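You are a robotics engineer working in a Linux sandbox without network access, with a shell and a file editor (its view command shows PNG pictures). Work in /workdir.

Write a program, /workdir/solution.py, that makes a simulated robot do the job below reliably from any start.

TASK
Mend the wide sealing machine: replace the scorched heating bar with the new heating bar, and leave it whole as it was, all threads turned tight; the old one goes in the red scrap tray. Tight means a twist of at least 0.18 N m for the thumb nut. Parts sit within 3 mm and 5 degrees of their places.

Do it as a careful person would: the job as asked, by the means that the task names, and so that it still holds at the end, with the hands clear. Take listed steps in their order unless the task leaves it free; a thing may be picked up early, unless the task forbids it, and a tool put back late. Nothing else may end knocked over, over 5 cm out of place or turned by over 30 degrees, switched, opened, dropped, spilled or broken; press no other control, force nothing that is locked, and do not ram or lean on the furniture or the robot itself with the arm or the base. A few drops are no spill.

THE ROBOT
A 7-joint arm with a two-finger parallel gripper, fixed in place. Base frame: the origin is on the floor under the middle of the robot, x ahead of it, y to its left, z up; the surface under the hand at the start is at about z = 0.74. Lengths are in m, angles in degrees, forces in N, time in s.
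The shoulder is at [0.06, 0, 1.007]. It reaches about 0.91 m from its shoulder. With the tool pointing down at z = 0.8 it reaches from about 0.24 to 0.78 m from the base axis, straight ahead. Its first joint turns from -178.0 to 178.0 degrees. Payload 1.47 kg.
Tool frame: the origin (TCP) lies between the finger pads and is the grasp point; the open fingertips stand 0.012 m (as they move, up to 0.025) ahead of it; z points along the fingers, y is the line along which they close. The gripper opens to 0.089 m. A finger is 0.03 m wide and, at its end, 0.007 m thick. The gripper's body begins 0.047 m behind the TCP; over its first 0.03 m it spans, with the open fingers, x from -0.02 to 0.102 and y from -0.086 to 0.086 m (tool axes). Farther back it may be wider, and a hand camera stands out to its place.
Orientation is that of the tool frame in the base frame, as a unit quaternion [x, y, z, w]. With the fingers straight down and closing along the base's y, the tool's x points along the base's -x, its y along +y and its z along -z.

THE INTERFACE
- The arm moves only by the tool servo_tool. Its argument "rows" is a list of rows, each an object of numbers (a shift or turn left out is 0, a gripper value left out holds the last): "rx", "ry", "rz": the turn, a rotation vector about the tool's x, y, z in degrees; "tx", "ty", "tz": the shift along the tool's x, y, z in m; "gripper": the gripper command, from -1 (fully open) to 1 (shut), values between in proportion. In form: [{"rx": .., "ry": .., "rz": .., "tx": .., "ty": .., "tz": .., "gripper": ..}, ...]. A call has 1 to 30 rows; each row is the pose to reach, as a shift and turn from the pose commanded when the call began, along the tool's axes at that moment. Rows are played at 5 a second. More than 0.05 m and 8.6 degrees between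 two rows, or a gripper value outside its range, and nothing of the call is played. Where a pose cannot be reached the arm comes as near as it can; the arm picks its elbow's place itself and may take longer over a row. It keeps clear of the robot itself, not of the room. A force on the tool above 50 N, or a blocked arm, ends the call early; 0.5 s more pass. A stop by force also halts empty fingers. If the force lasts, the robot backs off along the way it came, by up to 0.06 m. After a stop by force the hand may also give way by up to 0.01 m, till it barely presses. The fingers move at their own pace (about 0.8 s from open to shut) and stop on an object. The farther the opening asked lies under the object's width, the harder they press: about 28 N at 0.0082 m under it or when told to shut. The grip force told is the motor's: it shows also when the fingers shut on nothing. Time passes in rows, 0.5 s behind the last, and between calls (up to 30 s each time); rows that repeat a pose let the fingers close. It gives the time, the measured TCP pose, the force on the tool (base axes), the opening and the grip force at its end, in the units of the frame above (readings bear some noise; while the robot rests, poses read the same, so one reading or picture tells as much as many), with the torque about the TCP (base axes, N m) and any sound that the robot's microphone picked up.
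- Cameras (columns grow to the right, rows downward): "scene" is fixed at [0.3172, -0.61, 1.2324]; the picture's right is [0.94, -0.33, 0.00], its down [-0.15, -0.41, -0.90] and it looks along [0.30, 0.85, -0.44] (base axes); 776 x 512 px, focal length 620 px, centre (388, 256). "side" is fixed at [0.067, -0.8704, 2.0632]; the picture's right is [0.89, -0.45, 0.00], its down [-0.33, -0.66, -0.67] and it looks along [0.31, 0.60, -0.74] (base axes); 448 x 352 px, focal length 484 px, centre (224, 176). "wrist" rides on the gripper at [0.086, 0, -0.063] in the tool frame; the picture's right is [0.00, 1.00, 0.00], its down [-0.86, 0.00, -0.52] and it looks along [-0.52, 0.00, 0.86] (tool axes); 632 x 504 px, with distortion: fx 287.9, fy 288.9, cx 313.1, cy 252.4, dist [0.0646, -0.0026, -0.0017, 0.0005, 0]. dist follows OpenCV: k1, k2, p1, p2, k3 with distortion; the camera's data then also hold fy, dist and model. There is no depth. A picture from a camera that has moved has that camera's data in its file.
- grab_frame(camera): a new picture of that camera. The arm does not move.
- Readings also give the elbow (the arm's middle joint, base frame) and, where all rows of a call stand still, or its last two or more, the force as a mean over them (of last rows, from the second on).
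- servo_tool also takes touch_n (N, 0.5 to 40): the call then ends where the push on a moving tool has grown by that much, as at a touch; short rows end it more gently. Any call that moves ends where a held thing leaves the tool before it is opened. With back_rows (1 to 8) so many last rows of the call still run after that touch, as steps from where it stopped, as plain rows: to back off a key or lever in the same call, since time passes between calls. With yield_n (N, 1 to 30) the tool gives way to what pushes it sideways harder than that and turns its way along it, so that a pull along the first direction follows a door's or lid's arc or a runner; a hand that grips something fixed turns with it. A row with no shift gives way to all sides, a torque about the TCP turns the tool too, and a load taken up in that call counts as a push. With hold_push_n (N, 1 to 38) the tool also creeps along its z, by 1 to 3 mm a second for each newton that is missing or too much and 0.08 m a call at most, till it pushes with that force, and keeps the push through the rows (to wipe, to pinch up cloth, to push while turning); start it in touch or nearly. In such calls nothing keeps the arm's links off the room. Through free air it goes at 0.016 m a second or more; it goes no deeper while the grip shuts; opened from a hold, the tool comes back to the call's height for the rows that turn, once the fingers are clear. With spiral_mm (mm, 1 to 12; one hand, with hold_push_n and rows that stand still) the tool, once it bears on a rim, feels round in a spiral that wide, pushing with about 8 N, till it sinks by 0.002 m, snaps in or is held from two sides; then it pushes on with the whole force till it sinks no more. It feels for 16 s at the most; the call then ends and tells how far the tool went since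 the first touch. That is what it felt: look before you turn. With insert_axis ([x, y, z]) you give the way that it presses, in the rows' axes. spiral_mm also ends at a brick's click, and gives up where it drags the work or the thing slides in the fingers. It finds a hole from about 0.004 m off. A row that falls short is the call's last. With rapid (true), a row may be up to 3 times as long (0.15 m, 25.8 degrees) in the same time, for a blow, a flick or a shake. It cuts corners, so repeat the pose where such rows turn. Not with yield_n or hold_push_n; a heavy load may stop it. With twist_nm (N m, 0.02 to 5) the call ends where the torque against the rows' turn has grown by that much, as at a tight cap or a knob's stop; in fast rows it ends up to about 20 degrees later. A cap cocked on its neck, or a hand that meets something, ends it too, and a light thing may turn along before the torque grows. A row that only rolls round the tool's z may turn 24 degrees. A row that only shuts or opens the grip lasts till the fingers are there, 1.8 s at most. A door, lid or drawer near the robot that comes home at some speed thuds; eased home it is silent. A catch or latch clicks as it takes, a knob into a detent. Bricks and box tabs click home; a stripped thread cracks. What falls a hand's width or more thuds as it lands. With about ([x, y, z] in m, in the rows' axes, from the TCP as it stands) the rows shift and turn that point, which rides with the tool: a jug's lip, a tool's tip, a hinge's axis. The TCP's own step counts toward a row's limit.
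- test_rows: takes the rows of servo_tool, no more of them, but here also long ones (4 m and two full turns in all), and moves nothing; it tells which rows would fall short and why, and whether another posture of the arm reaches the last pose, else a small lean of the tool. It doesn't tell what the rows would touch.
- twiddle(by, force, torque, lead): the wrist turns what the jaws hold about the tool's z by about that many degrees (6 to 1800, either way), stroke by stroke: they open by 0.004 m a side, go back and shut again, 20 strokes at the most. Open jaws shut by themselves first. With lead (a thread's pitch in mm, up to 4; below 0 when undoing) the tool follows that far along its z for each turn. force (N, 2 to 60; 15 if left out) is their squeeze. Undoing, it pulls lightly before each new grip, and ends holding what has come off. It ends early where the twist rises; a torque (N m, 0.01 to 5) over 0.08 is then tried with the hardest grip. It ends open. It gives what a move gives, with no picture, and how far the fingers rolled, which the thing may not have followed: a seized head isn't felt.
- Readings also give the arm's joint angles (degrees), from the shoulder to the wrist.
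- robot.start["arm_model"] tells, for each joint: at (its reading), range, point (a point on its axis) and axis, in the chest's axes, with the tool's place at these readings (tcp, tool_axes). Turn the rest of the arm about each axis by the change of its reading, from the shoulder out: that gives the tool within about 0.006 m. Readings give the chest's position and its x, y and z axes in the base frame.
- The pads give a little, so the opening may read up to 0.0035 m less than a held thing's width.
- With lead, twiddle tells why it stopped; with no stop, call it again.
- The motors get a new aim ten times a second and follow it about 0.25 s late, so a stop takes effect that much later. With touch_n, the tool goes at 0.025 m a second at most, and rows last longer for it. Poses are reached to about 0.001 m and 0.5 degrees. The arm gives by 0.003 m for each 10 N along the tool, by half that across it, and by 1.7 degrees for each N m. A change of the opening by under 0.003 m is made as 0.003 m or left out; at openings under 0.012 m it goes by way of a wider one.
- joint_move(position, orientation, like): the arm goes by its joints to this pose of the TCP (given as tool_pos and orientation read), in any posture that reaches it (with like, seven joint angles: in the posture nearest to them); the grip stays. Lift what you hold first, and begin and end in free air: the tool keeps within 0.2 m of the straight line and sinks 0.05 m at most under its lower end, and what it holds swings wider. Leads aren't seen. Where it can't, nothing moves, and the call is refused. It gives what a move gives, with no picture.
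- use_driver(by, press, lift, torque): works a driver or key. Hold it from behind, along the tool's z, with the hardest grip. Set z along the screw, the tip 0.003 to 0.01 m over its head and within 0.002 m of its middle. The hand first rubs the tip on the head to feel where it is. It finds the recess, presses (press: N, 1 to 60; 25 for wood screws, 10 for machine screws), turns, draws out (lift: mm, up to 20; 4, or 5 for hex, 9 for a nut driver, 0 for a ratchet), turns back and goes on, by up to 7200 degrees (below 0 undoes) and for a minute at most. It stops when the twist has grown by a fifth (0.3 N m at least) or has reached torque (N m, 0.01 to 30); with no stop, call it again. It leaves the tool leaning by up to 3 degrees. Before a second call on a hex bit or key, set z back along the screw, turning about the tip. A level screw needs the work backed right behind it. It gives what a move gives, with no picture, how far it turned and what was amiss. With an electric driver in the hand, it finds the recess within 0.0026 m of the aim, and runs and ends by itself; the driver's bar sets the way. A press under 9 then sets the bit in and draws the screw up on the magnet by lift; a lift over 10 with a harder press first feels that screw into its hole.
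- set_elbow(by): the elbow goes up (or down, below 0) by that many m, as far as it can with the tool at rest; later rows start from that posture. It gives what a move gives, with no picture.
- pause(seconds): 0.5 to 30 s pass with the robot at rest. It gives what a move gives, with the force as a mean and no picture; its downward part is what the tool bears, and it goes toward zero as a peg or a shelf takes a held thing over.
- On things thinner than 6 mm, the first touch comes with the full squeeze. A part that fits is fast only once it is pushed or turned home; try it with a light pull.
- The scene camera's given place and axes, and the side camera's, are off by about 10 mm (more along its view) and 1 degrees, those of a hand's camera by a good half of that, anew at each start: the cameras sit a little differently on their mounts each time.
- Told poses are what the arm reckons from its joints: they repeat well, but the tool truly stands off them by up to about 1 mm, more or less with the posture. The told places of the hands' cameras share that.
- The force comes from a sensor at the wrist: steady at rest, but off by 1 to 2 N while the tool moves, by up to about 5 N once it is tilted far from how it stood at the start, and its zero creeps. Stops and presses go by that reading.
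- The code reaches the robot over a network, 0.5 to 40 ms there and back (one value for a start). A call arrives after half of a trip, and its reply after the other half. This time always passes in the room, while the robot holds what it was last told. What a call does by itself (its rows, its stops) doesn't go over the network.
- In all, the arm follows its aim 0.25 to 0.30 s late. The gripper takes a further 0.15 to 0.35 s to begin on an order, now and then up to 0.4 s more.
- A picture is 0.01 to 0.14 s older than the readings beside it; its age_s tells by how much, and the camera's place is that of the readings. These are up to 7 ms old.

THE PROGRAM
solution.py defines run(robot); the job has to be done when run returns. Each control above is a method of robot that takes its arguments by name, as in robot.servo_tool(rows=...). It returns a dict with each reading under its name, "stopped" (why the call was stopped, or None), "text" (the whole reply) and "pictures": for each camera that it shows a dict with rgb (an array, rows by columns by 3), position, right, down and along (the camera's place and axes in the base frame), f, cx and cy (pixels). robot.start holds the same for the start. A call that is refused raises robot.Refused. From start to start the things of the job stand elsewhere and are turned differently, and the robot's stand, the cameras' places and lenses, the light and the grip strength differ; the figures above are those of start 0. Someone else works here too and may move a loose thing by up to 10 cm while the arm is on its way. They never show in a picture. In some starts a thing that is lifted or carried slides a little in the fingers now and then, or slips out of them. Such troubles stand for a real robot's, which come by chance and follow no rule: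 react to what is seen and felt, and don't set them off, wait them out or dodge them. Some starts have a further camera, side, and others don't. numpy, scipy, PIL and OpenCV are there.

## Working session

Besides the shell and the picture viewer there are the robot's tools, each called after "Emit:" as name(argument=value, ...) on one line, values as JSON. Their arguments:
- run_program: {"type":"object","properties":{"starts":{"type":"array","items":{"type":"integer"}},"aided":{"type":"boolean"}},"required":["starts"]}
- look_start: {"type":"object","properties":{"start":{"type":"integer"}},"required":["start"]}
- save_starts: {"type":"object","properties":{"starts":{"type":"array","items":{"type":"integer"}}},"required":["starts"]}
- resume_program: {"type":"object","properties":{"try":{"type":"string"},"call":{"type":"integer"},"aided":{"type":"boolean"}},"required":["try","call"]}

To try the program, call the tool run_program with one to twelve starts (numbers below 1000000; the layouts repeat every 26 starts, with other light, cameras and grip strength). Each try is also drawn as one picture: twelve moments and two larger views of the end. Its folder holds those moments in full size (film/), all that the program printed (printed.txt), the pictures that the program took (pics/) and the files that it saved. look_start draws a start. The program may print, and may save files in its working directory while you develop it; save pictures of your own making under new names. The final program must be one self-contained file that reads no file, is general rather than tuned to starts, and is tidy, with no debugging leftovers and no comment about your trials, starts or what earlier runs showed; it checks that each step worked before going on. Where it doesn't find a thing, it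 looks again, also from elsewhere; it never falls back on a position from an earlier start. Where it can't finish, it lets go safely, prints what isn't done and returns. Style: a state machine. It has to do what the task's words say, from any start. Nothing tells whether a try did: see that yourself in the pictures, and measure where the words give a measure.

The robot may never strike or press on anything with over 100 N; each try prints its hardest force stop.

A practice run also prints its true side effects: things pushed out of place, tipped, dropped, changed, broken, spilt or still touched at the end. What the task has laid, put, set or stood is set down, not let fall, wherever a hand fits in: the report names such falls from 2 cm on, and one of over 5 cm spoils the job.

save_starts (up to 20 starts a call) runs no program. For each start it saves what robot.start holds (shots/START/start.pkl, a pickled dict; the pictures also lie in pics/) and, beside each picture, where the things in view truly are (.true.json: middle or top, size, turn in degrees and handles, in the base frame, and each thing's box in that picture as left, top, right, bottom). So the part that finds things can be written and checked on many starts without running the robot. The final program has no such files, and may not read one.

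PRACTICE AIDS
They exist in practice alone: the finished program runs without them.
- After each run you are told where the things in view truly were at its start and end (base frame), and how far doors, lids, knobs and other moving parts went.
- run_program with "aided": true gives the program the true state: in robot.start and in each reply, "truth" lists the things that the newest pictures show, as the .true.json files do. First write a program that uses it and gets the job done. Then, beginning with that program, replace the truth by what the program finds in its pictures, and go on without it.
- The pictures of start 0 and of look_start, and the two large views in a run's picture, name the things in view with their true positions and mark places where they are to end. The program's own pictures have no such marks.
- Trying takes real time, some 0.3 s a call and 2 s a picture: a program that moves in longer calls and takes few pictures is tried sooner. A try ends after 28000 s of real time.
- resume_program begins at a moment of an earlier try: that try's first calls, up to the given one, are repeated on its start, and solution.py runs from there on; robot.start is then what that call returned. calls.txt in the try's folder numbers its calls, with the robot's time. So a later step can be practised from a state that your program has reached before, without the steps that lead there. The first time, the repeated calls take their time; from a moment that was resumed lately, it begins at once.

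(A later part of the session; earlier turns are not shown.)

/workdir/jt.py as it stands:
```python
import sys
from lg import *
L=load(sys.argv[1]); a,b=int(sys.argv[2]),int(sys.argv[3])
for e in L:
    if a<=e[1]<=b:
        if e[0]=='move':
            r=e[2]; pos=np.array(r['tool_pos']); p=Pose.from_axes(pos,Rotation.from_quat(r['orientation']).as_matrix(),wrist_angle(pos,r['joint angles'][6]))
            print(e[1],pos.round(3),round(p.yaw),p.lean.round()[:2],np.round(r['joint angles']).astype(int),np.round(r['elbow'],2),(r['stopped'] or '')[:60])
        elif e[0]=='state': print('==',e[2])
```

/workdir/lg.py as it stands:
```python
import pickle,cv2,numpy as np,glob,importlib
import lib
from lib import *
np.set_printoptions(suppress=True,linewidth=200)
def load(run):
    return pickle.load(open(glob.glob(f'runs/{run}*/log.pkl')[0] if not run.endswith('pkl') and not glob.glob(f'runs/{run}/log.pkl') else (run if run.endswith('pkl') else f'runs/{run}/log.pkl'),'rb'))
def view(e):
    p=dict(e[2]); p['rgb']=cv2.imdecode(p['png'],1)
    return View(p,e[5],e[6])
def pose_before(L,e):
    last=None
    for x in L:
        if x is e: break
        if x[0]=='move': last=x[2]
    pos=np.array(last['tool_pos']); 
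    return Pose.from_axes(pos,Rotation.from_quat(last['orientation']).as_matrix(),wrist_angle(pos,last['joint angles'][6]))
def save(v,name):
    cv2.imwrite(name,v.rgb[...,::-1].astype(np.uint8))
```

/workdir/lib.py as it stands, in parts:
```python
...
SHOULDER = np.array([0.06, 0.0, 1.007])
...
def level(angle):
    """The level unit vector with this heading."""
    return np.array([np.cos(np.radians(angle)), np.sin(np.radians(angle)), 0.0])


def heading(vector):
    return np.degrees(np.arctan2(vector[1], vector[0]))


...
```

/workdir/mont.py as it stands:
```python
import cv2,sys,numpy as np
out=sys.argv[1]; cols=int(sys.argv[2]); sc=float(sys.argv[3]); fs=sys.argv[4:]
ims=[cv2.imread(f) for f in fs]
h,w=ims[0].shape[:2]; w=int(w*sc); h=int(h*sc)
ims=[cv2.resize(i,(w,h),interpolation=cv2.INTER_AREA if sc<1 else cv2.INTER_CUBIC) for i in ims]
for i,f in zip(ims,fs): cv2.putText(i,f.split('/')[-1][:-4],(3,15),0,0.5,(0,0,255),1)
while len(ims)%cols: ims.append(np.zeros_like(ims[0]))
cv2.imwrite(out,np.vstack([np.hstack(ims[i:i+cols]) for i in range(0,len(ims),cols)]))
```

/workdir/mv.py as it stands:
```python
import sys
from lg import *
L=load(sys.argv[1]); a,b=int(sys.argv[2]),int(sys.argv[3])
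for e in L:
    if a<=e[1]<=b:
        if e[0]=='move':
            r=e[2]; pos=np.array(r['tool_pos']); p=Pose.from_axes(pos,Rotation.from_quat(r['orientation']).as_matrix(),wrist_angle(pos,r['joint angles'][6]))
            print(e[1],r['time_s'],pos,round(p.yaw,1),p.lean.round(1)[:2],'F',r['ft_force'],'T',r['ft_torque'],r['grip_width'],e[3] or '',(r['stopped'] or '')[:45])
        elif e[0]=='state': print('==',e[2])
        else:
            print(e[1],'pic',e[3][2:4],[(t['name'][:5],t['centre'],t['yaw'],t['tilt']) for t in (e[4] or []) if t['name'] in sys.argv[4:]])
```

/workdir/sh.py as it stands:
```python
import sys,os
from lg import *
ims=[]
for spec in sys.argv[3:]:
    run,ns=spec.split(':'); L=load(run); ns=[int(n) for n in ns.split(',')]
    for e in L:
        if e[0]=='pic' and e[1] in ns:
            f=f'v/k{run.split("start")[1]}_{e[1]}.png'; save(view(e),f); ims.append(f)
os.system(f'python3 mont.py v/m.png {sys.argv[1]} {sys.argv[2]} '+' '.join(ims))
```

```bash
cd /workdir; cat > jt3.py <<'E'
import sys,glob
from lg import *
for d in sorted(sum((glob.glob(f'runs/{p}*') for p in sys.argv[1:]),[])):
    try: L=load(d[5:])
    except Exception as e: continue
    st='';w=False;out=[]
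    for e in L:
        if e[0]=='state': st=e[2]
        if e[0]=='move':
            r=e[2];J=r['joint angles'];pos=np.array(r['tool_pos'])
            dev=J[0]-heading(pos-SHOULDER)
            now=abs(dev)>(60 if w else 90)
            if now!=w: out.append(f"{'W' if now else 'ok'}:{st}@{e[1]}({pos[0]:.2f},{pos[1]:.2f},{pos[2]:.2f})"); w=now
    print(d[5:],' '.join(out)[:400])
E
python3 jt3.py 015 017 020 022; python3 jt.py 017_start18 0 400 | awk 'NR<8 || /==/ || /17[0-9] +-/' | head -60
```

```text
015_start0 W:seat_new_bar@202(0.53,0.03,0.86) ok:take_nut@214(0.42,0.01,0.98)
015_start4 
015_start5 
015_start6 W:find_machine@2(0.55,0.05,1.10) ok:calibrate@23(0.53,0.20,0.98) W:park_nut@81(0.46,-0.04,0.86) ok:undo_nut@98(0.53,0.20,0.84) W:park_nut@137(0.42,0.15,0.86) ok:take_bar@150(0.59,0.38,1.02) W:scrap_old_bar@161(0.42,0.11,0.86) ok:scrap_old_bar@163(0.51,0.35,0.86) W:seat_new_bar@187(0.53,0.10,0.86)
017_start10 W:start_nut@270(0.53,0.15,0.86)
017_start11 
017_start12 W:scrap_old_bar@195(0.42,0.30,0.86)
017_start13 W:take_bar@151(0.47,0.13,1.02) ok:take_bar@152(0.59,0.39,1.02)
017_start14 
017_start15 W:park_nut@138(0.42,0.20,0.86) ok:take_bar@151(0.57,0.42,1.02) W:scrap_old_bar@162(0.42,0.16,0.86) ok:scrap_old_bar@163(0.42,0.40,0.86) W:seat_new_bar@188(0.53,0.09,0.86) ok:take_nut@273(0.42,0.20,0.77)
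017_start16 
017_start17 
017_start18 W:seat_new_bar@185(0.43,-0.01,0.86) ok:lower_new_bar@208(0.53,-0.01,0.82) W:take_nut@213(0.42,-0.04,0.98)
017_start7 
017_start8 
017_start9 W:seat_new_bar@233(0.58,0.16,0.86) ok:take_nut@383(0.48,0.07,0.77) W:move_nut@400(0.50,0.09,0.80) ok:take_nut@510(0.47,0.09,0.98)
020_start1 
020_start19 
020_start2 
020_start20 
020_start21 
020_start22 
020_start23 
020_start24 W:take_bar@188(0.52,-0.02,1.02) ok:take_bar@189(0.66,0.26,1.02)
020_start25 
020_start3 
020_start34 W:find_machine@2(0.55,0.05,1.10)
020_start35 W:find_machine@1(0.55,0.11,1.10) ok:calibrate@15(0.54,0.08,1.02)
022_start101 W:take_bar@220(0.45,-0.09,1.02)
022_start102 W:recover@253(0.53,0.01,0.88) ok:take_bar@335(0.54,0.01,0.84) W:find_nut@456(0.45,-0.00,0.98) ok:turn_nut@478(0.52,-0.03,0.81)
022_start103 W:take_bar@258(0.45,0.41,1.02)
022_start104 W:drag_clear@186(0.46,0.12,0.78) ok:drag_clear@188(0.43,0.12,0.83) W:move_nut@573(0.46,-0.04,0.80) ok:move_nut@578(0.42,0.07,0.86) W:turn_nut@592(0.42,0.06,0.78)
022_start105 W:drag_clear@202(0.47,0.10,0.78) ok:drag_clear@205(0.44,0.10,0.83)
022_start106 
022_start107 W:find_nut@418(0.58,-0.39,1.02) ok:find_nut@535(0.12,0.26,0.98) W:find_nut@539(0.56,-0.00,1.02)
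022_start108 W:find_nut@91(0.27,-0.08,0.98) ok:find_nut@105(0.66,-0.05,1.02) W:find_nut@111(0.26,-0.27,0.98) ok:find_nut@115(0.57,-0.41,1.02)
022_start109 W:take_bar@198(0.45,-0.09,1.02)
022_start110 W:take_bar@347(0.42,0.11,1.02) ok:take_bar@355(0.53,0.39,1.02) W:take_bar@359(0.35,0.41,1.02) ok:take_bar@361(0.58,-0.34,1.02) W:take_bar@371(0.42,0.11,1.02) ok:take_bar@379(0.53,0.39,1.02) W:take_bar@381(0.35,-0.19,1.02) ok:take_bar@387(0.58,-0.34,1.02) W:take_bar@627(0.35,0.41,1.02) ok:take_bar@629(0.58,-0.34,1.02)
022_start111 W:find_machine@2(0.55,0.11,1.10)
022_start112 
== find_machine
1 [0.55 0.11 1.1 ] 270 [-0. -0.] [ 75  15 -73  88  14  88 -88] [0.13 0.07 1.29] 
== calibrate
3 [0.534 0.065 0.997] 270 [ 0. -0.] [ 90   4 -84 112   4  68 -86] [0.11 0.03 1.3 ] 
5 [0.534 0.055 0.977] 270 [ 0. -0.] [ 86   6 -82 114   7  65 -88] [0.12 0.04 1.3 ] 
6 [0.534 0.057 0.868] 270 [ 0. -0.] [  70   20  -66  123   24   51 -100] [0.15 0.1  1.28] 
8 [0.534 0.056 0.978] 270 [0. 0.] [ 86   6 -82 114   7  65 -88] [0.12 0.04 1.3 ] 
== survey
== undo_nut
== park_nut
== find_nut
== undo_nut
== park_nut
== find_nut
== take_bar
== scrap_old_bar
== take_bar
== seat_new_bar
== lower_new_bar
== take_nut
== start_nut
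== tighten_nut
== snug_nut
== take_nut
== start_nut
== tighten_nut
== snug_nut
== inspect
327 [0.59  0.331 1.019] 270 [0. 0.] [ 175  -53 -104   62  -51   97  -35] [0.3  0.03 1.18] 
```

```bash
cd /workdir; grep -v '!!' runs/022_start102/printed.txt | cut -c1-150 | head -50; python3 jt.py 022_start102 225 275
```

```text
DROP 83 park_nut [-0.11  -0.069  0.121]
park_nut: the held thing has left the fingers
DROP 201 seat_new_bar [-0.084 -0.206  0.143]
seat_new_bar: the held thing has left the fingers
seat_new_bar: the held thing has left the fingers
DROP 237 seat_new_bar [ 0.    -0.049  0.141]
seat_new_bar: the held thing has left the fingers
drag_clear: the arm didn't get to [0.533 0.012 0.837] (None)
take_bar: the arm didn't get to [0.533 0.012 1.02 ] (None)
take_bar: the arm didn't get to [0.533 0.012 1.02 ] (None)
take_bar: the arm didn't get to [0.533 0.012 1.02 ] (None)
take_bar: the arm didn't get to [0.533 0.012 1.02 ] (None)
take_bar: the arm didn't get to [0.533 0.012 1.02 ] (None)
take_bar: the arm didn't get to [0.533 0.012 1.02 ] (None)
take_bar: the arm didn't get to [0.533 0.012 1.02 ] (None)
take_bar: the arm didn't get to [0.533 0.012 1.02 ] (None)
take_bar: the arm didn't get to [0.533 0.012 1.02 ] (None)
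take_bar: the arm didn't get to [0.533 0.012 1.02 ] (None)
take_bar: the arm didn't get to [0.533 0.012 1.02 ] (None)
take_bar: the arm didn't get to [0.533 0.012 1.02 ] (None)
take_bar: the arm didn't get to [0.533 0.012 1.02 ] (None)
take_bar: the arm didn't get to [0.533 0.012 1.02 ] (None)
take_bar: the arm didn't get to [0.533 0.012 1.02 ] (None)
take_nut: a thumb nut has gone from its place
DROP 393 start_nut [ 0.    -0.117  0.12 ]
start_nut: the held thing has left the fingers
DROP 447 start_nut [ 0.    -0.118  0.12 ]
start_nut: the held thing has left the fingers
start_nut: the nut has slid in the fingers
Thumb nut 1 is tight at 0.41 N m.
take_nut: a thumb nut has gone from its place
Thumb nut 2 is tight at 0.40 N m.
Done: the old bar is in the scrap tray, the new one is in its place, and both nuts are tight.
real 1464 calls 672 sim 1215.0
225 [ 0.581 -0.228  0.842] -2 [ 0. -0.] [ 33  64 -80  98  65  78 122] [0.31 0.1  1.13] 
227 [ 0.581 -0.229  0.793] -2 [-0. -0.] [ 32  68 -76  99  69  74 120] [0.32 0.1  1.11] 
229 [ 0.581 -0.228  0.767] -2 [-0. -0.] [ 31  69 -74  99  71  72 120] [0.32 0.1  1.1 ] 
230 [ 0.581 -0.228  0.767] -2 [ 0. -0.] [ 31  69 -74  99  71  72 120] [0.32 0.1  1.1 ] 
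231 [ 0.58  -0.229  0.803] -2 [ 0. -0.] [ 32  67 -77  99  69  75 120] [0.32 0.1  1.11] 
== seat_new_bar
233 [ 0.58  -0.228  0.882] -2 [-0.  0.] [ 33  62 -84  96  62  82 123] [0.31 0.1  1.14] 
234 [ 0.511 -0.228  0.88 ] -2 [-0.  0.] [ 42  59 -90 111  61  79 116] [0.28 0.13 1.16] 
235 [ 0.511 -0.071  0.881] 90 [-0.  0.] [ 71  46 -91 124  51  68  45] [0.18 0.18 1.21] 
236 [ 0.631 -0.071  0.88 ] 90 [0. 0.] [ 46  53 -74  94  52  75  52] [0.26 0.14 1.17] 
237 [ 0.631 -0.071  0.881] 90 [-0.  0.] [ 46  53 -75  95  53  74  52] [0.26 0.14 1.17] 
== recover
238 [ 0.631 -0.071  0.881] 90 [-0.  0.] [ 46  53 -75  95  53  74  52] [0.26 0.14 1.17] 
239 [ 0.631 -0.071  0.931] 90 [-0.  0.] [ 46  49 -77  91  48  79  54] [0.25 0.13 1.19] 
240 [ 0.631 -0.07   0.98 ] 90 [-0.  0.] [ 46  47 -80  86  46  85  56] [0.25 0.12 1.2 ] 
== take_bar
241 [ 0.631 -0.07   1.02 ] 90 [ 0. -0.] [ 43  45 -80  79  44  91  58] [0.25 0.11 1.21] 
242 [ 0.632 -0.051  1.02 ] 90 [ 0. -0.] [ 46  45 -81  80  44  91  59] [0.25 0.12 1.21] 
244 [ 0.567 -0.052  1.02 ] 90 [ 0. -0.] [ 64  40 -94  98  41  86  55] [0.19 0.15 1.23] 
== drag_clear
246 [0.558 0.012 0.834] 90 [-20.   0.] [ 82  46 -81 133  76  42  41] [0.14 0.21 1.2 ] 
247 [0.559 0.013 0.778] 90 [-20.   0.] [ 74  50 -70 131  87  38  34] [0.17 0.21 1.18] stopped in row 17: the force on the tool changed by as much 
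248 [0.559 0.012 0.778] 90 [-20.  -0.] [ 74  49 -70 131  87  38  33] [0.17 0.21 1.19] stopped in row 3: the force on the tool changed by as much a
249 [0.533 0.013 0.777] 90 [-20.  -0.] [ 78  46 -71 136  89  35  30] [0.15 0.21 1.2 ] 
250 [0.53  0.013 0.832] 90 [-20.  -0.] [ 87  41 -84 138  76  38  40] [0.12 0.2  1.22] 
251 [0.53  0.013 0.832] 90 [-20.  -0.] [ 87  41 -84 138  76  38  39] [0.12 0.2  1.22] 
== recover
252 [0.53  0.013 0.832] 90 [-20.  -0.] [ 87  41 -84 138  76  38  39] [0.12 0.2  1.22] 
253 [0.531 0.013 0.883] 90 [-20.  -0.] [ 94  42 -95 137  67  44  45] [0.1  0.2  1.23] 
254 [0.531 0.013 0.976] 90 [0. 0.] [ 82  40 -98 112  40  78  61] [0.14 0.17 1.24] 
== take_bar
255 [0.531 0.013 1.016] 90 [ 0. -0.] [  82   38 -101  107   38   84   62] [0.14 0.16 1.24] 
256 [0.531 0.013 1.016] 90 [ 0. -0.] [  82   38 -101  107   38   84   62] [0.14 0.16 1.24] 
== recover
257 [0.531 0.013 1.016] 90 [ 0. -0.] [  82   38 -101  107   38   84   62] [0.14 0.16 1.24] 
258 [0.532 0.013 1.066] 90 [ 0. -0.] [  81   36 -103  100   35   90   64] [0.14 0.15 1.25] 
259 [0.531 0.013 0.976] 90 [ 0. -0.] [ 82  40 -98 112  41  79  61] [0.14 0.17 1.24] 
== take_bar
260 [0.531 0.013 1.016] 90 [ 0. -0.] [  82   39 -101  107   38   84   62] [0.13 0.17 1.24] 
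261 [0.531 0.013 1.016] 90 [ 0. -0.] [  82   39 -101  107   38   84   62] [0.14 0.17 1.24] 
== recover
262 [0.531 0.013 1.016] 90 [ 0. -0.] [  82   39 -101  107   38   84   62] [0.14 0.17 1.24] 
263 [0.532 0.014 1.066] 90 [ 0. -0.] [  81   36 -103  100   35   90   64] [0.14 0.15 1.25] 
264 [0.531 0.013 0.976] 90 [ 0. -0.] [ 82  40 -98 112  40  78  61] [0.14 0.17 1.24] 
== take_bar
265 [0.531 0.013 1.016] 90 [0. 0.] [  82   39 -101  107   38   84   62] [0.14 0.17 1.24] 
266 [0.531 0.013 1.016] 90 [0. 0.] [  82   39 -101  107   38   84   62] [0.14 0.17 1.24] 
== recover
267 [0.531 0.013 1.016] 90 [0. 0.] [  82   39 -101  107   38   84   62] [0.14 0.17 1.24] 
268 [0.532 0.013 1.066] 90 [0. 0.] [  81   36 -103  100   35   90   64] [0.14 0.15 1.25] 
269 [0.531 0.013 0.976] 90 [ 0. -0.] [ 82  40 -98 112  40  78  61] [0.14 0.17 1.24] 
== take_bar
270 [0.531 0.013 1.016] 90 [ 0. -0.] [  82   38 -101  107   38   84   63] [0.13 0.16 1.24] 
271 [0.531 0.013 1.016] 90 [0. 0.] [  82   38 -101  107   38   84   63] [0.13 0.16 1.24] 
== recover
272 [0.531 0.013 1.016] 90 [0. 0.] [  82   38 -101  107   38   84   63] [0.13 0.16 1.24] 
273 [0.532 0.013 1.066] 90 [0. 0.] [  81   36 -103  100   35   90   65] [0.14 0.15 1.25] 
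274 [0.531 0.013 0.975] 90 [ 0. -0.] [ 82  40 -98 112  40  78  61] [0.14 0.17 1.24] 
== take_bar
275 [0.532 0.013 1.016] 90 [0. 0.] [  82   38 -101  107   38   84   62] [0.14 0.16 1.24] 
```

```bash
cd /workdir; cat > jt4.py <<'E'
import sys,glob
from lg import *
for d in sorted(sum((glob.glob(f'runs/{p}*') for p in sys.argv[1:]),[])):
    try: L=load(d[5:])
    except Exception as e: continue
    st='';out={}
    for e in L:
        if e[0]=='state': st=e[2]
        if e[0]=='move':
            r=e[2];pos=np.array(r['tool_pos'])
            lat=(np.array(r['elbow'])-SHOULDER)@level(heading(pos-SHOULDER)+90)
            out.setdefault(st,[]).append(abs(lat))
    print(d[5:],' '.join(f"{k[:7]}:{100*max(v):.0f}" for k,v in out.items() if k in('calibrate','undo_nut','park_nut','take_bar','scrap_old_bar','seat_new_bar','start_nut','tighten_nut')))
E
python3 jt4.py 017 020
```

```text
017_start10 calibra:4 undo_nu:3 park_nu:2 take_ba:10 scrap_o:6 seat_ne:9 start_n:14 tighten:16
017_start11 calibra:2 undo_nu:4 park_nu:4 take_ba:6 scrap_o:7 seat_ne:3 start_n:6 tighten:6
017_start12 calibra:4 undo_nu:9 park_nu:7 take_ba:23 scrap_o:11 seat_ne:28 start_n:27 tighten:25
017_start13 calibra:6 undo_nu:17 park_nu:19 take_ba:14 scrap_o:16 seat_ne:6 start_n:10 tighten:9
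017_start14 calibra:2 undo_nu:5 park_nu:3 take_ba:6 scrap_o:9 seat_ne:1 start_n:1 tighten:2
017_start15 calibra:7 undo_nu:19 park_nu:20 take_ba:17 scrap_o:15 seat_ne:18 start_n:20 tighten:21
017_start16 calibra:3 undo_nu:5 park_nu:4 take_ba:4 scrap_o:8 seat_ne:2 start_n:2 tighten:2
017_start17 calibra:9 undo_nu:5 park_nu:2 take_ba:7 scrap_o:5 seat_ne:5 start_n:5 tighten:5
017_start18 calibra:11 undo_nu:8 park_nu:3 take_ba:11 scrap_o:2 seat_ne:13 start_n:10 tighten:15
017_start7 calibra:6 undo_nu:13 park_nu:9 take_ba:6 scrap_o:4 seat_ne:6 start_n:6 tighten:6
017_start8 calibra:6 undo_nu:7 park_nu:8 take_ba:4 scrap_o:8 seat_ne:3 start_n:5 tighten:6
017_start9 calibra:4 undo_nu:5 park_nu:21 take_ba:15 scrap_o:14 seat_ne:16 start_n:21 tighten:22
020_start1 calibra:4 undo_nu:4 park_nu:3 take_ba:4 scrap_o:7 seat_ne:7 start_n:5 tighten:5
020_start19 calibra:2 undo_nu:7 park_nu:6 take_ba:6 scrap_o:9 seat_ne:1 start_n:2 tighten:2
020_start2 calibra:2 undo_nu:4 park_nu:3 take_ba:5 scrap_o:9 seat_ne:2 start_n:2 tighten:2
020_start20 calibra:5 undo_nu:7 park_nu:6 take_ba:6 scrap_o:7 seat_ne:6
020_start21 calibra:5 undo_nu:4 park_nu:1 take_ba:4 scrap_o:4 seat_ne:3 start_n:3 tighten:3
020_start22 calibra:4 undo_nu:3 park_nu:3 take_ba:4 scrap_o:7 seat_ne:2 start_n:1 tighten:2
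020_start23 calibra:19 undo_nu:15 park_nu:19 take_ba:19 scrap_o:14 seat_ne:10 start_n:16 tighten:13
020_start24 calibra:8 undo_nu:16 park_nu:17 take_ba:13 scrap_o:16 seat_ne:5 start_n:9 tighten:9
020_start25 calibra:11 undo_nu:14 park_nu:9 take_ba:13 scrap_o:3 seat_ne:12 start_n:13 tighten:13
020_start3 calibra:2 undo_nu:3 park_nu:2 take_ba:4 scrap_o:6 seat_ne:0 start_n:2 tighten:3
020_start34 calibra:12 undo_nu:20 park_nu:23 take_ba:20 scrap_o:17 seat_ne:25 start_n:24 tighten:21
020_start35 calibra:15 undo_nu:16 park_nu:9 take_ba:6 scrap_o:4 seat_ne:5 start_n:5 tighten:5
```

```bash
cd /workdir; for s in 101 103 109 110 112 106 107 108 104 105; do echo "== $s"; grep -v '!!' runs/022_start$s/printed.txt | cut -c1-110 | uniq -c | head -14; done; cat tr.py
```

```text
== 101
      1 DROP 86 park_nut [-0.105 -0.077  0.121]
      1 park_nut: the held thing has left the fingers
      1 DROP 179 scrap_old_bar [-0.085  0.055  0.144]
      1 scrap_old_bar: the held thing has left the fingers
      1 take_bar: the old heating bar wasn't found
      1 take_bar: the arm didn't get to [ 0.674 -0.238  1.02 ] (None)
      3 take_bar: the old heating bar wasn't found
      1 take_bar: the arm didn't get to [ 0.674 -0.238  1.02 ] (None)
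      6 take_bar: the old heating bar wasn't found
      1 take_bar: the arm didn't get to [ 0.674 -0.238  1.02 ] (None)
      1 take_bar: the old heating bar wasn't found
      1 take_bar: the arm didn't get to [0.547 0.208 1.02 ] (None)
      9 take_bar: the arm didn't get to [0.583 0.386 1.02 ] (None)
      1 Not done: the old bar in the scrap tray; the new bar on the studs; both thumb nuts tight; the last inspection
== 103
      1 DROP 83 park_nut [-0.104 -0.077  0.121]
      1 park_nut: the held thing has left the fingers
      1 DROP 189 scrap_old_bar [-0.083  0.035  0.141]
      1 scrap_old_bar: the held thing has left the fingers
      2 take_bar: the old heating bar wasn't found
      3 take_bar: the arm didn't get to [ 0.638 -0.316  1.019] (None)
      1 take_bar: the arm didn't get to [ 0.59  -0.377  1.019] (None)
      3 take_bar: the arm didn't get to [ 0.638 -0.316  1.019] (None)
      1 take_bar: the arm didn't get to [ 0.59  -0.381  1.019] (None)
     10 take_bar: the arm didn't get to [ 0.638 -0.316  1.019] (None)
      1 take_bar: the arm didn't get to [0.623 0.342 1.019] (None)
      3 take_bar: the arm didn't get to [ 0.638 -0.316  1.019] (None)
      1 Not done: the old bar in the scrap tray; the new bar on the studs; both thumb nuts tight; the last inspection
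      1 real 4734 calls 706 sim 2852.6
== 109
      1 DROP 88 park_nut [-0.093 -0.09   0.12 ]
      1 park_nut: the held thing has left the fingers
      1 DROP 181 scrap_old_bar [-0.085  0.035  0.144]
      1 scrap_old_bar: the held thing has left the fingers
      2 take_bar: the arm didn't get to [ 0.675 -0.237  1.02 ] (None)
      5 take_bar: the old heating bar wasn't found
      1 take_bar: the arm didn't get to [ 0.675 -0.237  1.02 ] (None)
      3 take_bar: the old heating bar wasn't found
      2 take_bar: the arm didn't get to [ 0.675 -0.237  1.02 ] (None)
      1 take_bar: the old heating bar wasn't found
      4 take_bar: the arm didn't get to [ 0.675 -0.237  1.02 ] (None)
      1 take_bar: the old heating bar wasn't found
      1 take_bar: the arm didn't get to [0.546 0.209 1.02 ] (None)
      4 take_bar: the arm didn't get to [0.583 0.385 1.02 ] (None)
== 110
      1 DROP 83 park_nut [-0.069 -0.118  0.12 ]
      1 park_nut: the held thing has left the fingers
      1 take_bar: the held thing has left the fingers
      1 DROP 196 scrap_old_bar [-0.104  0.035  0.142]
      1 scrap_old_bar: the held thing has left the fingers
     23 take_bar: the old heating bar wasn't found
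      1 Not done: the old bar in the scrap tray; the new bar on the studs; both thumb nuts tight; the last inspection
      1 real 5490 calls 757 sim 3167.4
== 112
      1 DROP 89 park_nut [-0.104 -0.076  0.121]
      1 park_nut: the held thing has left the fingers
      1 DROP 188 scrap_old_bar [-0.127  0.234  0.143]
      1 scrap_old_bar: the held thing has left the fingers
     24 take_bar: the heating bar isn't where it was
      1 Not done: the old bar in the scrap tray; the new bar on the studs; both thumb nuts tight; the last inspection
      1 real 1757 calls 461 sim 1046.8
== 106
      1 DROP 80 park_nut [-0.07  -0.117  0.121]
      1 park_nut: the held thing has left the fingers
      1 DROP 190 scrap_old_bar [-0.025  0.27   0.141]
      1 scrap_old_bar: the held thing has left the fingers
      1 take_bar: the heating bar isn't where it was
      1 DROP 220 scrap_old_bar [-0.079  0.268  0.146]
      1 scrap_old_bar: the held thing has left the fingers
      1 DROP 262 seat_new_bar [-0.05  -0.222  0.142]
      1 seat_new_bar: the held thing has left the fingers
      1 DROP 298 seat_new_bar [-0.084  0.27   0.142]
      1 seat_new_bar: the held thing has left the fingers
      3 take_bar: the fingers have no good hold on what they were to take
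      1 take_bar: the heating bar isn't where it was
     16 take_bar: the fingers have no good hold on what they were to take
== 107
      1 DROP 79 park_nut [-0.07  -0.118  0.12 ]
      1 park_nut: the held thing has left the fingers
      1 DROP 205 seat_new_bar [-0.001 -0.045  0.141]
      1 seat_new_bar: the held thing has left the fingers
      1 DROP 256 start_nut [-0.    -0.117  0.121]
      1 start_nut: the held thing has left the fingers
      4 find_nut: a thumb nut wasn't found
      1 find_nut: the arm didn't get to [ 0.582 -0.46   0.87 ] (None)
      1 find_nut: the arm didn't get to [ 0.521 -0.493  0.98 ] (None)
      1 find_nut: the arm didn't get to [ 0.459 -0.526  0.87 ] (None)
      1 find_nut: the arm didn't get to [ 0.397 -0.559  0.87 ] (None)
      1 find_nut: the arm didn't get to [ 0.335 -0.591  0.87 ] (None)
      1 find_nut: the arm didn't get to [ 0.273 -0.624  0.87 ] (None)
      1 find_nut: the arm didn't get to [ 0.211 -0.657  0.87 ] (None)
== 108
      1 DROP 82 park_nut [-0.069 -0.118  0.12 ]
      1 park_nut: the held thing has left the fingers
      1 find_nut: the arm didn't get to [0.26  0.213 0.869] (None)
      1 find_nut: the arm didn't get to [0.26  0.284 0.869] (None)
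      1 find_nut: the arm didn't get to [0.26  0.328 0.869] (None)
      1 find_nut: the arm didn't get to [0.26  0.374 0.869] (None)
      1 find_nut: the arm didn't get to [0.262 0.218 0.869] (None)
      1 find_nut: the arm didn't get to [0.262 0.287 0.869] (None)
      1 find_nut: the arm didn't get to [0.262 0.333 0.869] (None)
      1 find_nut: the arm didn't get to [0.262 0.382 0.869] (None)
      1 find_nut: the arm didn't get to [0.262 0.218 0.869] (None)
      1 find_nut: the arm didn't get to [0.263 0.288 0.869] (None)
      1 find_nut: the arm didn't get to [0.263 0.334 0.869] (None)
      1 find_nut: the arm didn't get to [0.262 0.383 0.869] (None)
== 104
      1 DROP 82 park_nut [-0.111 -0.069  0.121]
      1 park_nut: the held thing has left the fingers
      1 DROP 175 scrap_old_bar [-0.106  0.035  0.143]
      1 scrap_old_bar: the held thing has left the fingers
      1 DROP 209 scrap_old_bar [0.023 0.267 0.144]
      1 scrap_old_bar: the held thing has left the fingers
      1 DROP 250 seat_new_bar [ 0.063 -0.196  0.146]
      1 seat_new_bar: the held thing has left the fingers
      1 DROP 270 seat_new_bar [-0.045 -0.06   0.145]
      1 seat_new_bar: the held thing has left the fingers
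      1 take_nut: a thumb nut has gone from its place
      1 DROP 346 start_nut [-0.016 -0.111  0.12 ]
      1 start_nut: the held thing has left the fingers
      1 DROP 384 start_nut [-0.    -0.119  0.12 ]
== 105
      1 DROP 81 park_nut [-0.109 -0.069  0.121]
      2 park_nut: the held thing has left the fingers
      1 DROP 191 scrap_old_bar [-0.104  0.036  0.142]
      1 scrap_old_bar: the held thing has left the fingers
      1 DROP 247 seat_new_bar [-0.14  -0.168  0.146]
      1 seat_new_bar: the held thing has left the fingers
      1 DROP 268 seat_new_bar [-0.02  -0.035  0.142]
      1 seat_new_bar: the held thing has left the fingers
      1 DROP 319 start_nut [-0.108 -0.068  0.121]
      1 start_nut: the held thing has left the fingers
      1 DROP 351 start_nut [ 0.001 -0.117  0.121]
      1 start_nut: the held thing has left the fingers
      1 Thumb nut 1 is tight at 0.34 N m.
      1 Thumb nut 2 is tight at 0.35 N m.
import sys
from lg import *
name=sys.argv[1]
for run in sys.argv[2:]:
    L=load(run); last=None; st=''
    for e in L:
        if e[0]=='state': st=e[2]
        if e[0]=='pic':
            t=sorted([(tuple(t['centre']),t['yaw'],t['tilt']) for t in e[4] or [] if t['name']==name])
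            if t and (last is None or len(t)!=len(last) or any(np.linalg.norm(np.array(a[0])-b[0])>0.0025 or abs(wrap(a[1]-b[1]))>2 for a,b in zip(t,last))):
                print(run,e[1],st,t); last=t
```

```bash
cd /workdir; cat > pl.py <<'E'
import sys
from lg import *
# pl.py RUN a b : list pictures
L=load(sys.argv[1]); a,b=int(sys.argv[2]),int(sys.argv[3])
print(' '.join(f"{e[1]}:{'/'.join(n for n in e[3][2:5])[:30]}" for e in L if e[0]=='pic' and a<=e[1]<=b))
E
python3 pl.py 022_start101 179 200; python3 pl.py 022_start103 189 210; python3 pl.py 022_start109 181 200; python3 pl.py 022_start110 196 215; python3 pl.py 022_start112 188 210;  python3 pl.py 022_start106 298 330; python3 - <<'E'
from lg import *
L=load('022_start101'); 
for e in L:
    if e[0]=='pic' and e[1]>185:
        for t in e[4]: print(t)
        break
E
```

```text
185:look_over/search/locate_tray 187:look_over/search/locate_bar 189:look_over/search/locate_bar 191:look_over/search/locate_bar 193:look_over/search/locate_bar 195:look_over/search/locate_bar 197:look_over/search/locate_bar 199:look_over/search/locate_bar
195:look_over/search/locate_tray 197:look_over/search/locate_bar 199:look_over/search/locate_bar 201:look_over/search/locate_bar 203:look_over/search/locate_bar 205:look_over/search/locate_bar 207:look_over/search/locate_bar 209:look_over/search/locate_bar
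187:look_over/search/locate_tray 189:look_over/search/locate_bar 191:look_over/search/locate_bar 193:look_over/search/locate_bar 195:look_over/search/locate_bar 197:look_over/search/locate_bar 199:look_over/search/locate_bar
202:look_over/search/locate_tray 204:look_over/search/locate_bar 206:look_over/search/locate_bar 208:look_over/search/locate_bar 210:look_over/search/locate_bar 212:look_over/search/locate_bar 214:look_over/search/locate_bar
194:look_over/search/locate_tray 196:look_over/search/locate_bar 198:look_over/locate_bar/take_bar 201:take_bar/g/run 203:take_bar/g/run 209:look_over/search/locate_tray
304:look_over/search/locate_bar 306:look_over/locate_bar/take_bar 309:take_bar/g/run 311:take_bar/g/run 319:look_over/search/locate_bar 322:take_bar/g/run 324:take_bar/g/run
{'name': 'new heating bar', 'centre': [0.544, -0.14, 0.758], 'size': [0.26, 0.024, 0.012], 'yaw': 6.0, 'tilt': 0, 'foot_top_z': [0.752, 0.764]}
{'name': 'thumb nut', 'centre': [0.521, 0.25, 0.75], 'size': [0.027, 0.027, 0.02], 'yaw': -114.0, 'tilt': 0, 'foot_top_z': [0.74, 0.76]}
{'name': 'thumb nut', 'centre': [0.52, 0.109, 0.75], 'size': [0.027, 0.027, 0.02], 'yaw': -96.0, 'tilt': 0, 'foot_top_z': [0.74, 0.76]}
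{'name': 'scorched heating bar', 'centre': [0.565, 0.184, 0.746], 'size': [0.26, 0.024, 0.012], 'yaw': -86.0, 'tilt': 180, 'foot_top_z': [0.74, 0.752]}
{'name': 'scrap tray', 'top': [0.69, 0.45, 0.744], 'size': [0.094, 0.294], 'yaw': -90.0}
{'name': 'press bar', 'centre': [0.749, 0.18, 0.908], 'handles': [[0.779, 0.18, 0.913]], 'moves': 'turns', 'axis': [0.0, 1.0, 0.0], 'pivot': [0.73, 0.18, 0.82], 'now': 100.0, 'shut_open': [0.0, 100.0]}
{'name': 'red scrap tray', 'centre': [0.69, 0.45, 0.754], 'size': [0.1, 0.3, 0.028], 'yaw': -90.0, 'tilt': 0, 'foot_top_z': [0.74, 0.768]}
{'name': 'leaflet', 'centre': [0.892, 0.11, 0.873], 'size': [0.42, 0.193, 0.265], 'yaw': -94.0, 'tilt': 0, 'foot_top_z': [0.74, 1.005]}
```

```bash
cd /workdir; python3 sh.py 3 0.8 022_start101:187 022_start103:197 022_start109:189 022_start110:204 022_start112:198 022_start106:319
```

```text
(no output)
```

View /workdir/v/m.png

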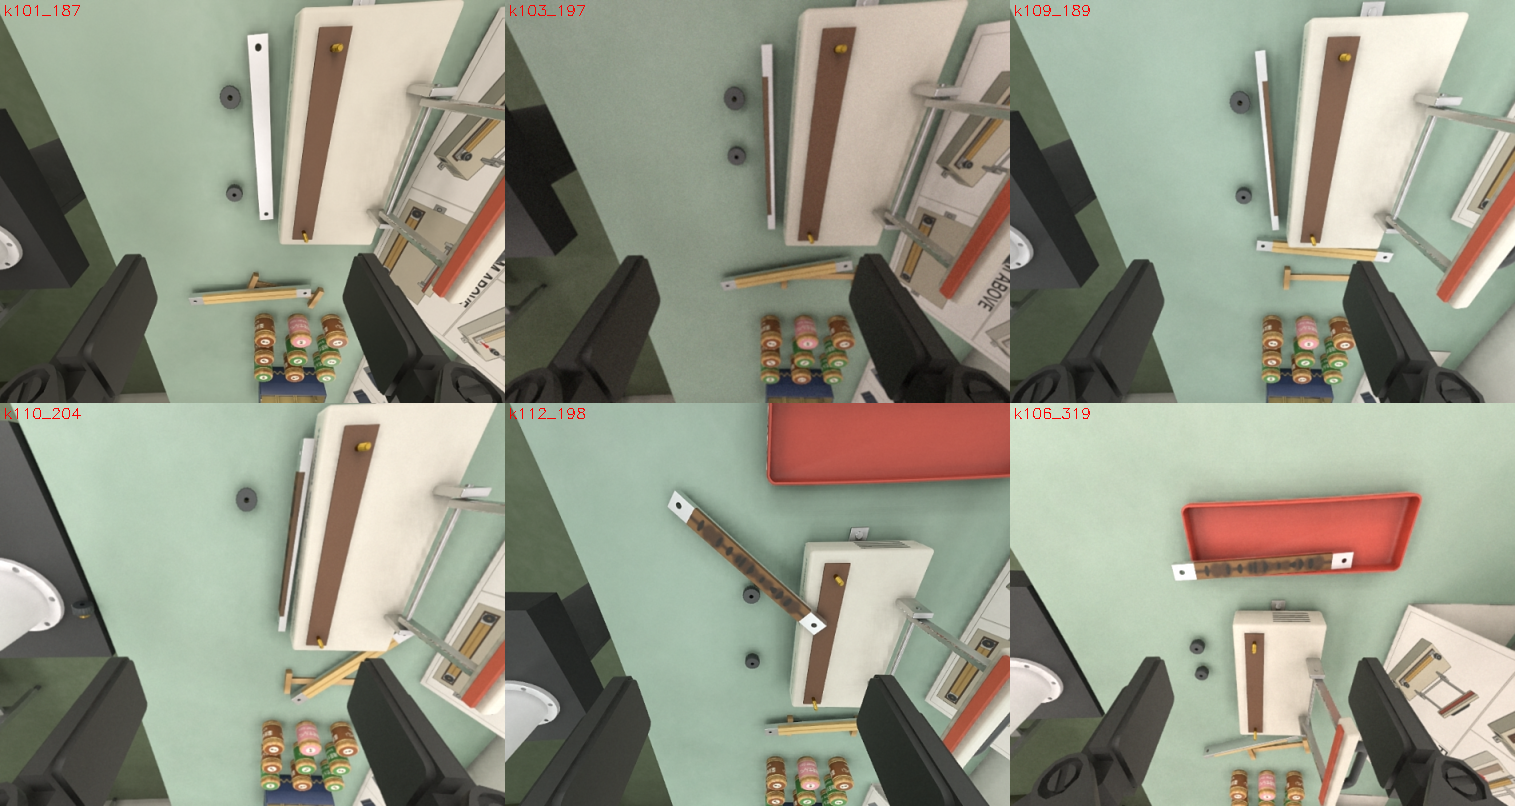

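```bash
cd /workdir; python3 tr.py 'thumb nut' 022_start107 022_start108 022_start110 | cut -c1-200; python3 pl.py 022_start107 256 275; python3 pl.py 022_start108 82 125; python3 tr.py 'scorched heating bar' 022_start112 022_start106 | cut -c1-200;  python3 tr.py 'new heating bar' 022_start106 022_start109 022_start110| cut -c1-200
```

```text
022_start107 2 find_machine [((0.53, -0.088, 0.817), -90.0, 0), ((0.53, 0.148, 0.817), -90.0, 0)]
022_start107 84 find_nut [((0.424, -0.096, 0.75), -32.0, 0), ((0.53, 0.148, 0.817), -90.0, 0)]
022_start107 99 park_nut [((0.421, -0.04, 0.841), -92.0, 1), ((0.53, 0.148, 0.817), -90.0, 0)]
022_start107 109 find_nut [((0.419, -0.04, 0.75), -92.0, 0), ((0.53, 0.148, 0.817), -90.0, 0)]
022_start107 154 park_nut [((0.419, -0.04, 0.75), -92.0, 0), ((0.42, 0.1, 0.841), -115.0, 0)]
022_start107 164 find_nut [((0.419, -0.04, 0.75), -92.0, 0), ((0.42, 0.101, 0.75), -115.0, 0)]
022_start107 261 find_nut [((0.42, 0.101, 0.75), -115.0, 0), ((0.497, -0.073, 0.802), -59.0, 0)]
022_start108 3 find_machine [((0.63, -0.138, 0.817), -90.0, 0), ((0.63, 0.098, 0.817), -90.0, 0)]
022_start108 90 find_nut [((0.159, -0.076, 0.056), -100.0, 180), ((0.63, 0.098, 0.817), -90.0, 0)]
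022_start110 2 find_machine [((0.53, -0.038, 0.817), -90.0, 0), ((0.53, 0.198, 0.817), -90.0, 0)]
022_start110 88 find_nut [((0.5, -0.038, 0.802), 39.0, 0), ((0.53, 0.198, 0.817), -90.0, 0)]
022_start110 104 park_nut [((0.42, 0.01, 0.842), -67.0, 1), ((0.53, 0.198, 0.817), -90.0, 0)]
022_start110 114 find_nut [((0.42, 0.01, 0.75), -67.0, 0), ((0.53, 0.198, 0.817), -90.0, 0)]
022_start110 159 park_nut [((0.42, 0.01, 0.75), -67.0, 0), ((0.421, 0.149, 0.84), -119.0, 0)]
022_start110 169 find_nut [((0.42, 0.01, 0.75), -67.0, 0), ((0.42, 0.149, 0.75), -118.0, 0)]
022_start110 202 take_bar [((0.157, -0.017, 0.753), 168.0, 90), ((0.42, 0.149, 0.75), -118.0, 0)]
022_start110 616 take_bar [((0.154, -0.016, 0.753), 168.0, 90), ((0.42, 0.149, 0.75), -118.0, 0)]
261:examine/find_nut/g 264:look_over/search/find_nut 267:examine/find_nut/g 270:look_over/search/find_nut 272:examine/find_nut/g 275:look_over/search/find_nut
87:examine/find_nut/g 90:look_over/search/find_nut 93:examine/find_nut/g 97:examine/find_nut/g 100:look_over/search/find_nut 103:examine/find_nut/g 106:look_over/search/find_nut 108:look_over/search/find_nut 110:look_over/search/find_nut 113:examine/find_nut/g 116:look_over/search/find_nut 118:look_over/search/find_nut 120:look_over/search/find_nut
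022_start112 3 find_machine [((0.63, 0.18, 0.801), -90.0, 0)]
022_start112 184 scrap_old_bar [((0.63, 0.18, 0.837), -90.0, 0)]
022_start112 194 take_bar [((0.521, 0.303, 0.777), -39.0, 16)]
022_start106 3 find_machine [((0.53, 0.03, 0.801), -90.0, 0)]
022_start106 185 scrap_old_bar [((0.531, 0.03, 0.837), -90.0, 0)]
022_start106 196 take_bar [((0.528, 0.297, 0.764), 0.0, 6)]
022_start106 218 scrap_old_bar [((0.528, 0.297, 0.8), 0.0, 7)]
022_start106 226 take_bar [((0.523, 0.291, 0.765), 20.0, 7)]
022_start106 237 scrap_old_bar [((0.523, 0.292, 0.8), 19.0, 6)]
022_start106 240 scrap_old_bar [((0.539, 0.301, 0.86), 1.0, 3)]
022_start106 248 scrap_old_bar [((0.589, 0.302, 0.75), 1.0, 0)]
022_start106 295 seat_new_bar [((0.589, 0.302, 0.785), 1.0, 0)]
022_start106 304 take_bar [((0.541, 0.278, 0.764), 4.0, 6)]
022_start106 309 take_bar [((0.544, 0.268, 0.763), 2.0, 6)]
022_start106 332 take_bar [((0.545, 0.271, 0.763), 3.0, 6)]
022_start106 345 take_bar [((0.545, 0.274, 0.763), 3.0, 6)]
022_start106 380 take_bar [((0.546, 0.279, 0.763), 4.0, 6)]
022_start106 393 take_bar [((0.546, 0.282, 0.763), 5.0, 6)]
022_start106 419 take_bar [((0.547, 0.285, 0.763), 5.0, 6)]
022_start106 445 take_bar [((0.547, 0.289, 0.763), 6.0, 6)]
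022_start106 471 take_bar [((0.548, 0.293, 0.763), 7.0, 6)]
022_start106 497 take_bar [((0.548, 0.297, 0.763), 8.0, 6)]
022_start106 523 take_bar [((0.548, 0.3, 0.763), 8.0, 6)]
022_start106 549 take_bar [((0.549, 0.304, 0.763), 9.0, 6)]
022_start106 3 find_machine [((0.553, -0.216, 0.755), -148.0, 4)]
022_start106 259 seat_new_bar [((0.553, -0.216, 0.791), -148.0, 4)]
022_start106 268 take_bar [((0.512, -0.221, 0.752), -158.0, 90)]
022_start109 3 find_machine [((0.671, -0.013, 0.746), -6.0, 0)]
022_start110 2 find_machine [((0.61, -0.149, 0.75), -133.0, 2)]
```

```bash
cd /workdir; cat t7.py; python3 mv.py 022_start112 194 208; python3 sh.py 3 0.8 022_start112:198,201,203 022_start107:261,267,272
```

```text
from lg import *
import lib,sys,os
ims=[]
for spec in sys.argv[1:]:
    run,n,sl=spec.split(':'); L=load(run)
    e=[e for e in L if e[0]=='pic' and e[1]==int(n)][0]
    v=view(e); p=pose_before(L,e)
    t=[t for t in e[4] if t['name']==('new heating bar' if sl=='gold' else 'scorched heating bar')][0]
    g=Bar.lying(np.array(t['centre'])+UP*0.006,level(t['yaw']))
    b=match_outline(v,match_colours(v,g,sl,0.02)); share=b.share
    marks,ways=bar_outline(); P=b.centre+marks@b.axes.T
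    found,cw=find_edges(v,P,ways@b.axes.T,b.axes[:,2],0.001); px=v.project(P)
    miss=((found-px)*cw).sum(1)
    im=cv2.resize(v.rgb[...,::-1].astype(np.uint8),None,fx=2,fy=2,interpolation=cv2.INTER_CUBIC)
    for q,m,w in zip(px,miss,ways):
        if v.covers(q):
            c=(0,255,0) if abs(m)<0.8 else (0,0,255) if m==m else (255,0,0)
            cv2.circle(im,tuple((2*q+0.5).astype(int)),2,c,-1)
            if abs(m)>=0.8: cv2.putText(im,f'{m:.1f}',tuple((2*q).astype(int)+[5,0]),0,0.35,c,1)
    print(spec,share,((b.centre-g.centre)*1000).round(1),(b.axes[2,0]*57.3).round(1))
    f=f'v/r{n}.png'; cv2.imwrite(f,im[:,400:900]); ims.append(f)
os.system('python3 mont.py v/m.png 4 1 '+' '.join(ims))
194 pic ['look_over', 'search'] []
195 402.2 [0.556  0.4291 1.0194] 270.2 [ 0.2 -0. ] F [-0.2, 0.1, -0.3] T [-0.02, -0.02, 0.0] 0.0888  
196 pic ['look_over', 'search'] []
197 413.6 [0.5234 0.3354 1.0193] 270.2 [0.1 0.1] F [-0.2, 0.3, -0.3] T [-0.05, -0.02, 0.0] 0.0888  
198 pic ['look_over', 'locate_bar'] []
199 427.5 [0.4883 0.3294 0.9803] 321.5 [ -1.7 -30.3] F [0.0, 0.0, -0.3] T [-0.02, -0.03, 0.03] 0.0329  
200 428.9 [0.4888 0.3283 0.8634] 321.5 [ -1.4 -30.4] F [0.1, 0.1, -0.3] T [-0.04, -0.01, 0.01] 0.0329  
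201 pic ['take_bar', 'g'] []
202 433.8 [0.4914 0.3268 0.8164] 320.5 [ -1.1 -27.7] F [0.2, 0.1, -0.3] T [-0.04, 0.0, 0.01] 0.0329 {'touch_n': 6} 
203 pic ['take_bar', 'g'] []
== recover
204 437.0 [0.4914 0.3268 0.8166] 320.5 [ -1.  -27.7] F [0.0, -0.1, -0.3] T [-0.02, -0.03, 0.03] 0.0368  
205 438.3 [0.4915 0.3264 0.8668] 320.5 [ -1.  -27.7] F [0.0, 0.0, -0.5] T [-0.04, -0.03, 0.01] 0.0368  
206 439.9 [0.4916 0.3261 0.9799] 320.6 [-0.   0.1] F [-0.2, -0.1, -0.5] T [0.0, -0.03, 0.0] 0.0368  
== take_bar
207 441.0 [0.4914 0.3267 1.0194] 320.6 [-0.   0.1] F [0.0, 0.1, -0.6] T [-0.03, 0.01, -0.01] 0.0368  
208 443.2 [0.5835 0.3999 1.019 ] 269.8 [-0.2  0.2] F [-0.3, 0.1, -0.4] T [0.0, -0.05, 0.0] 0.0888  
```

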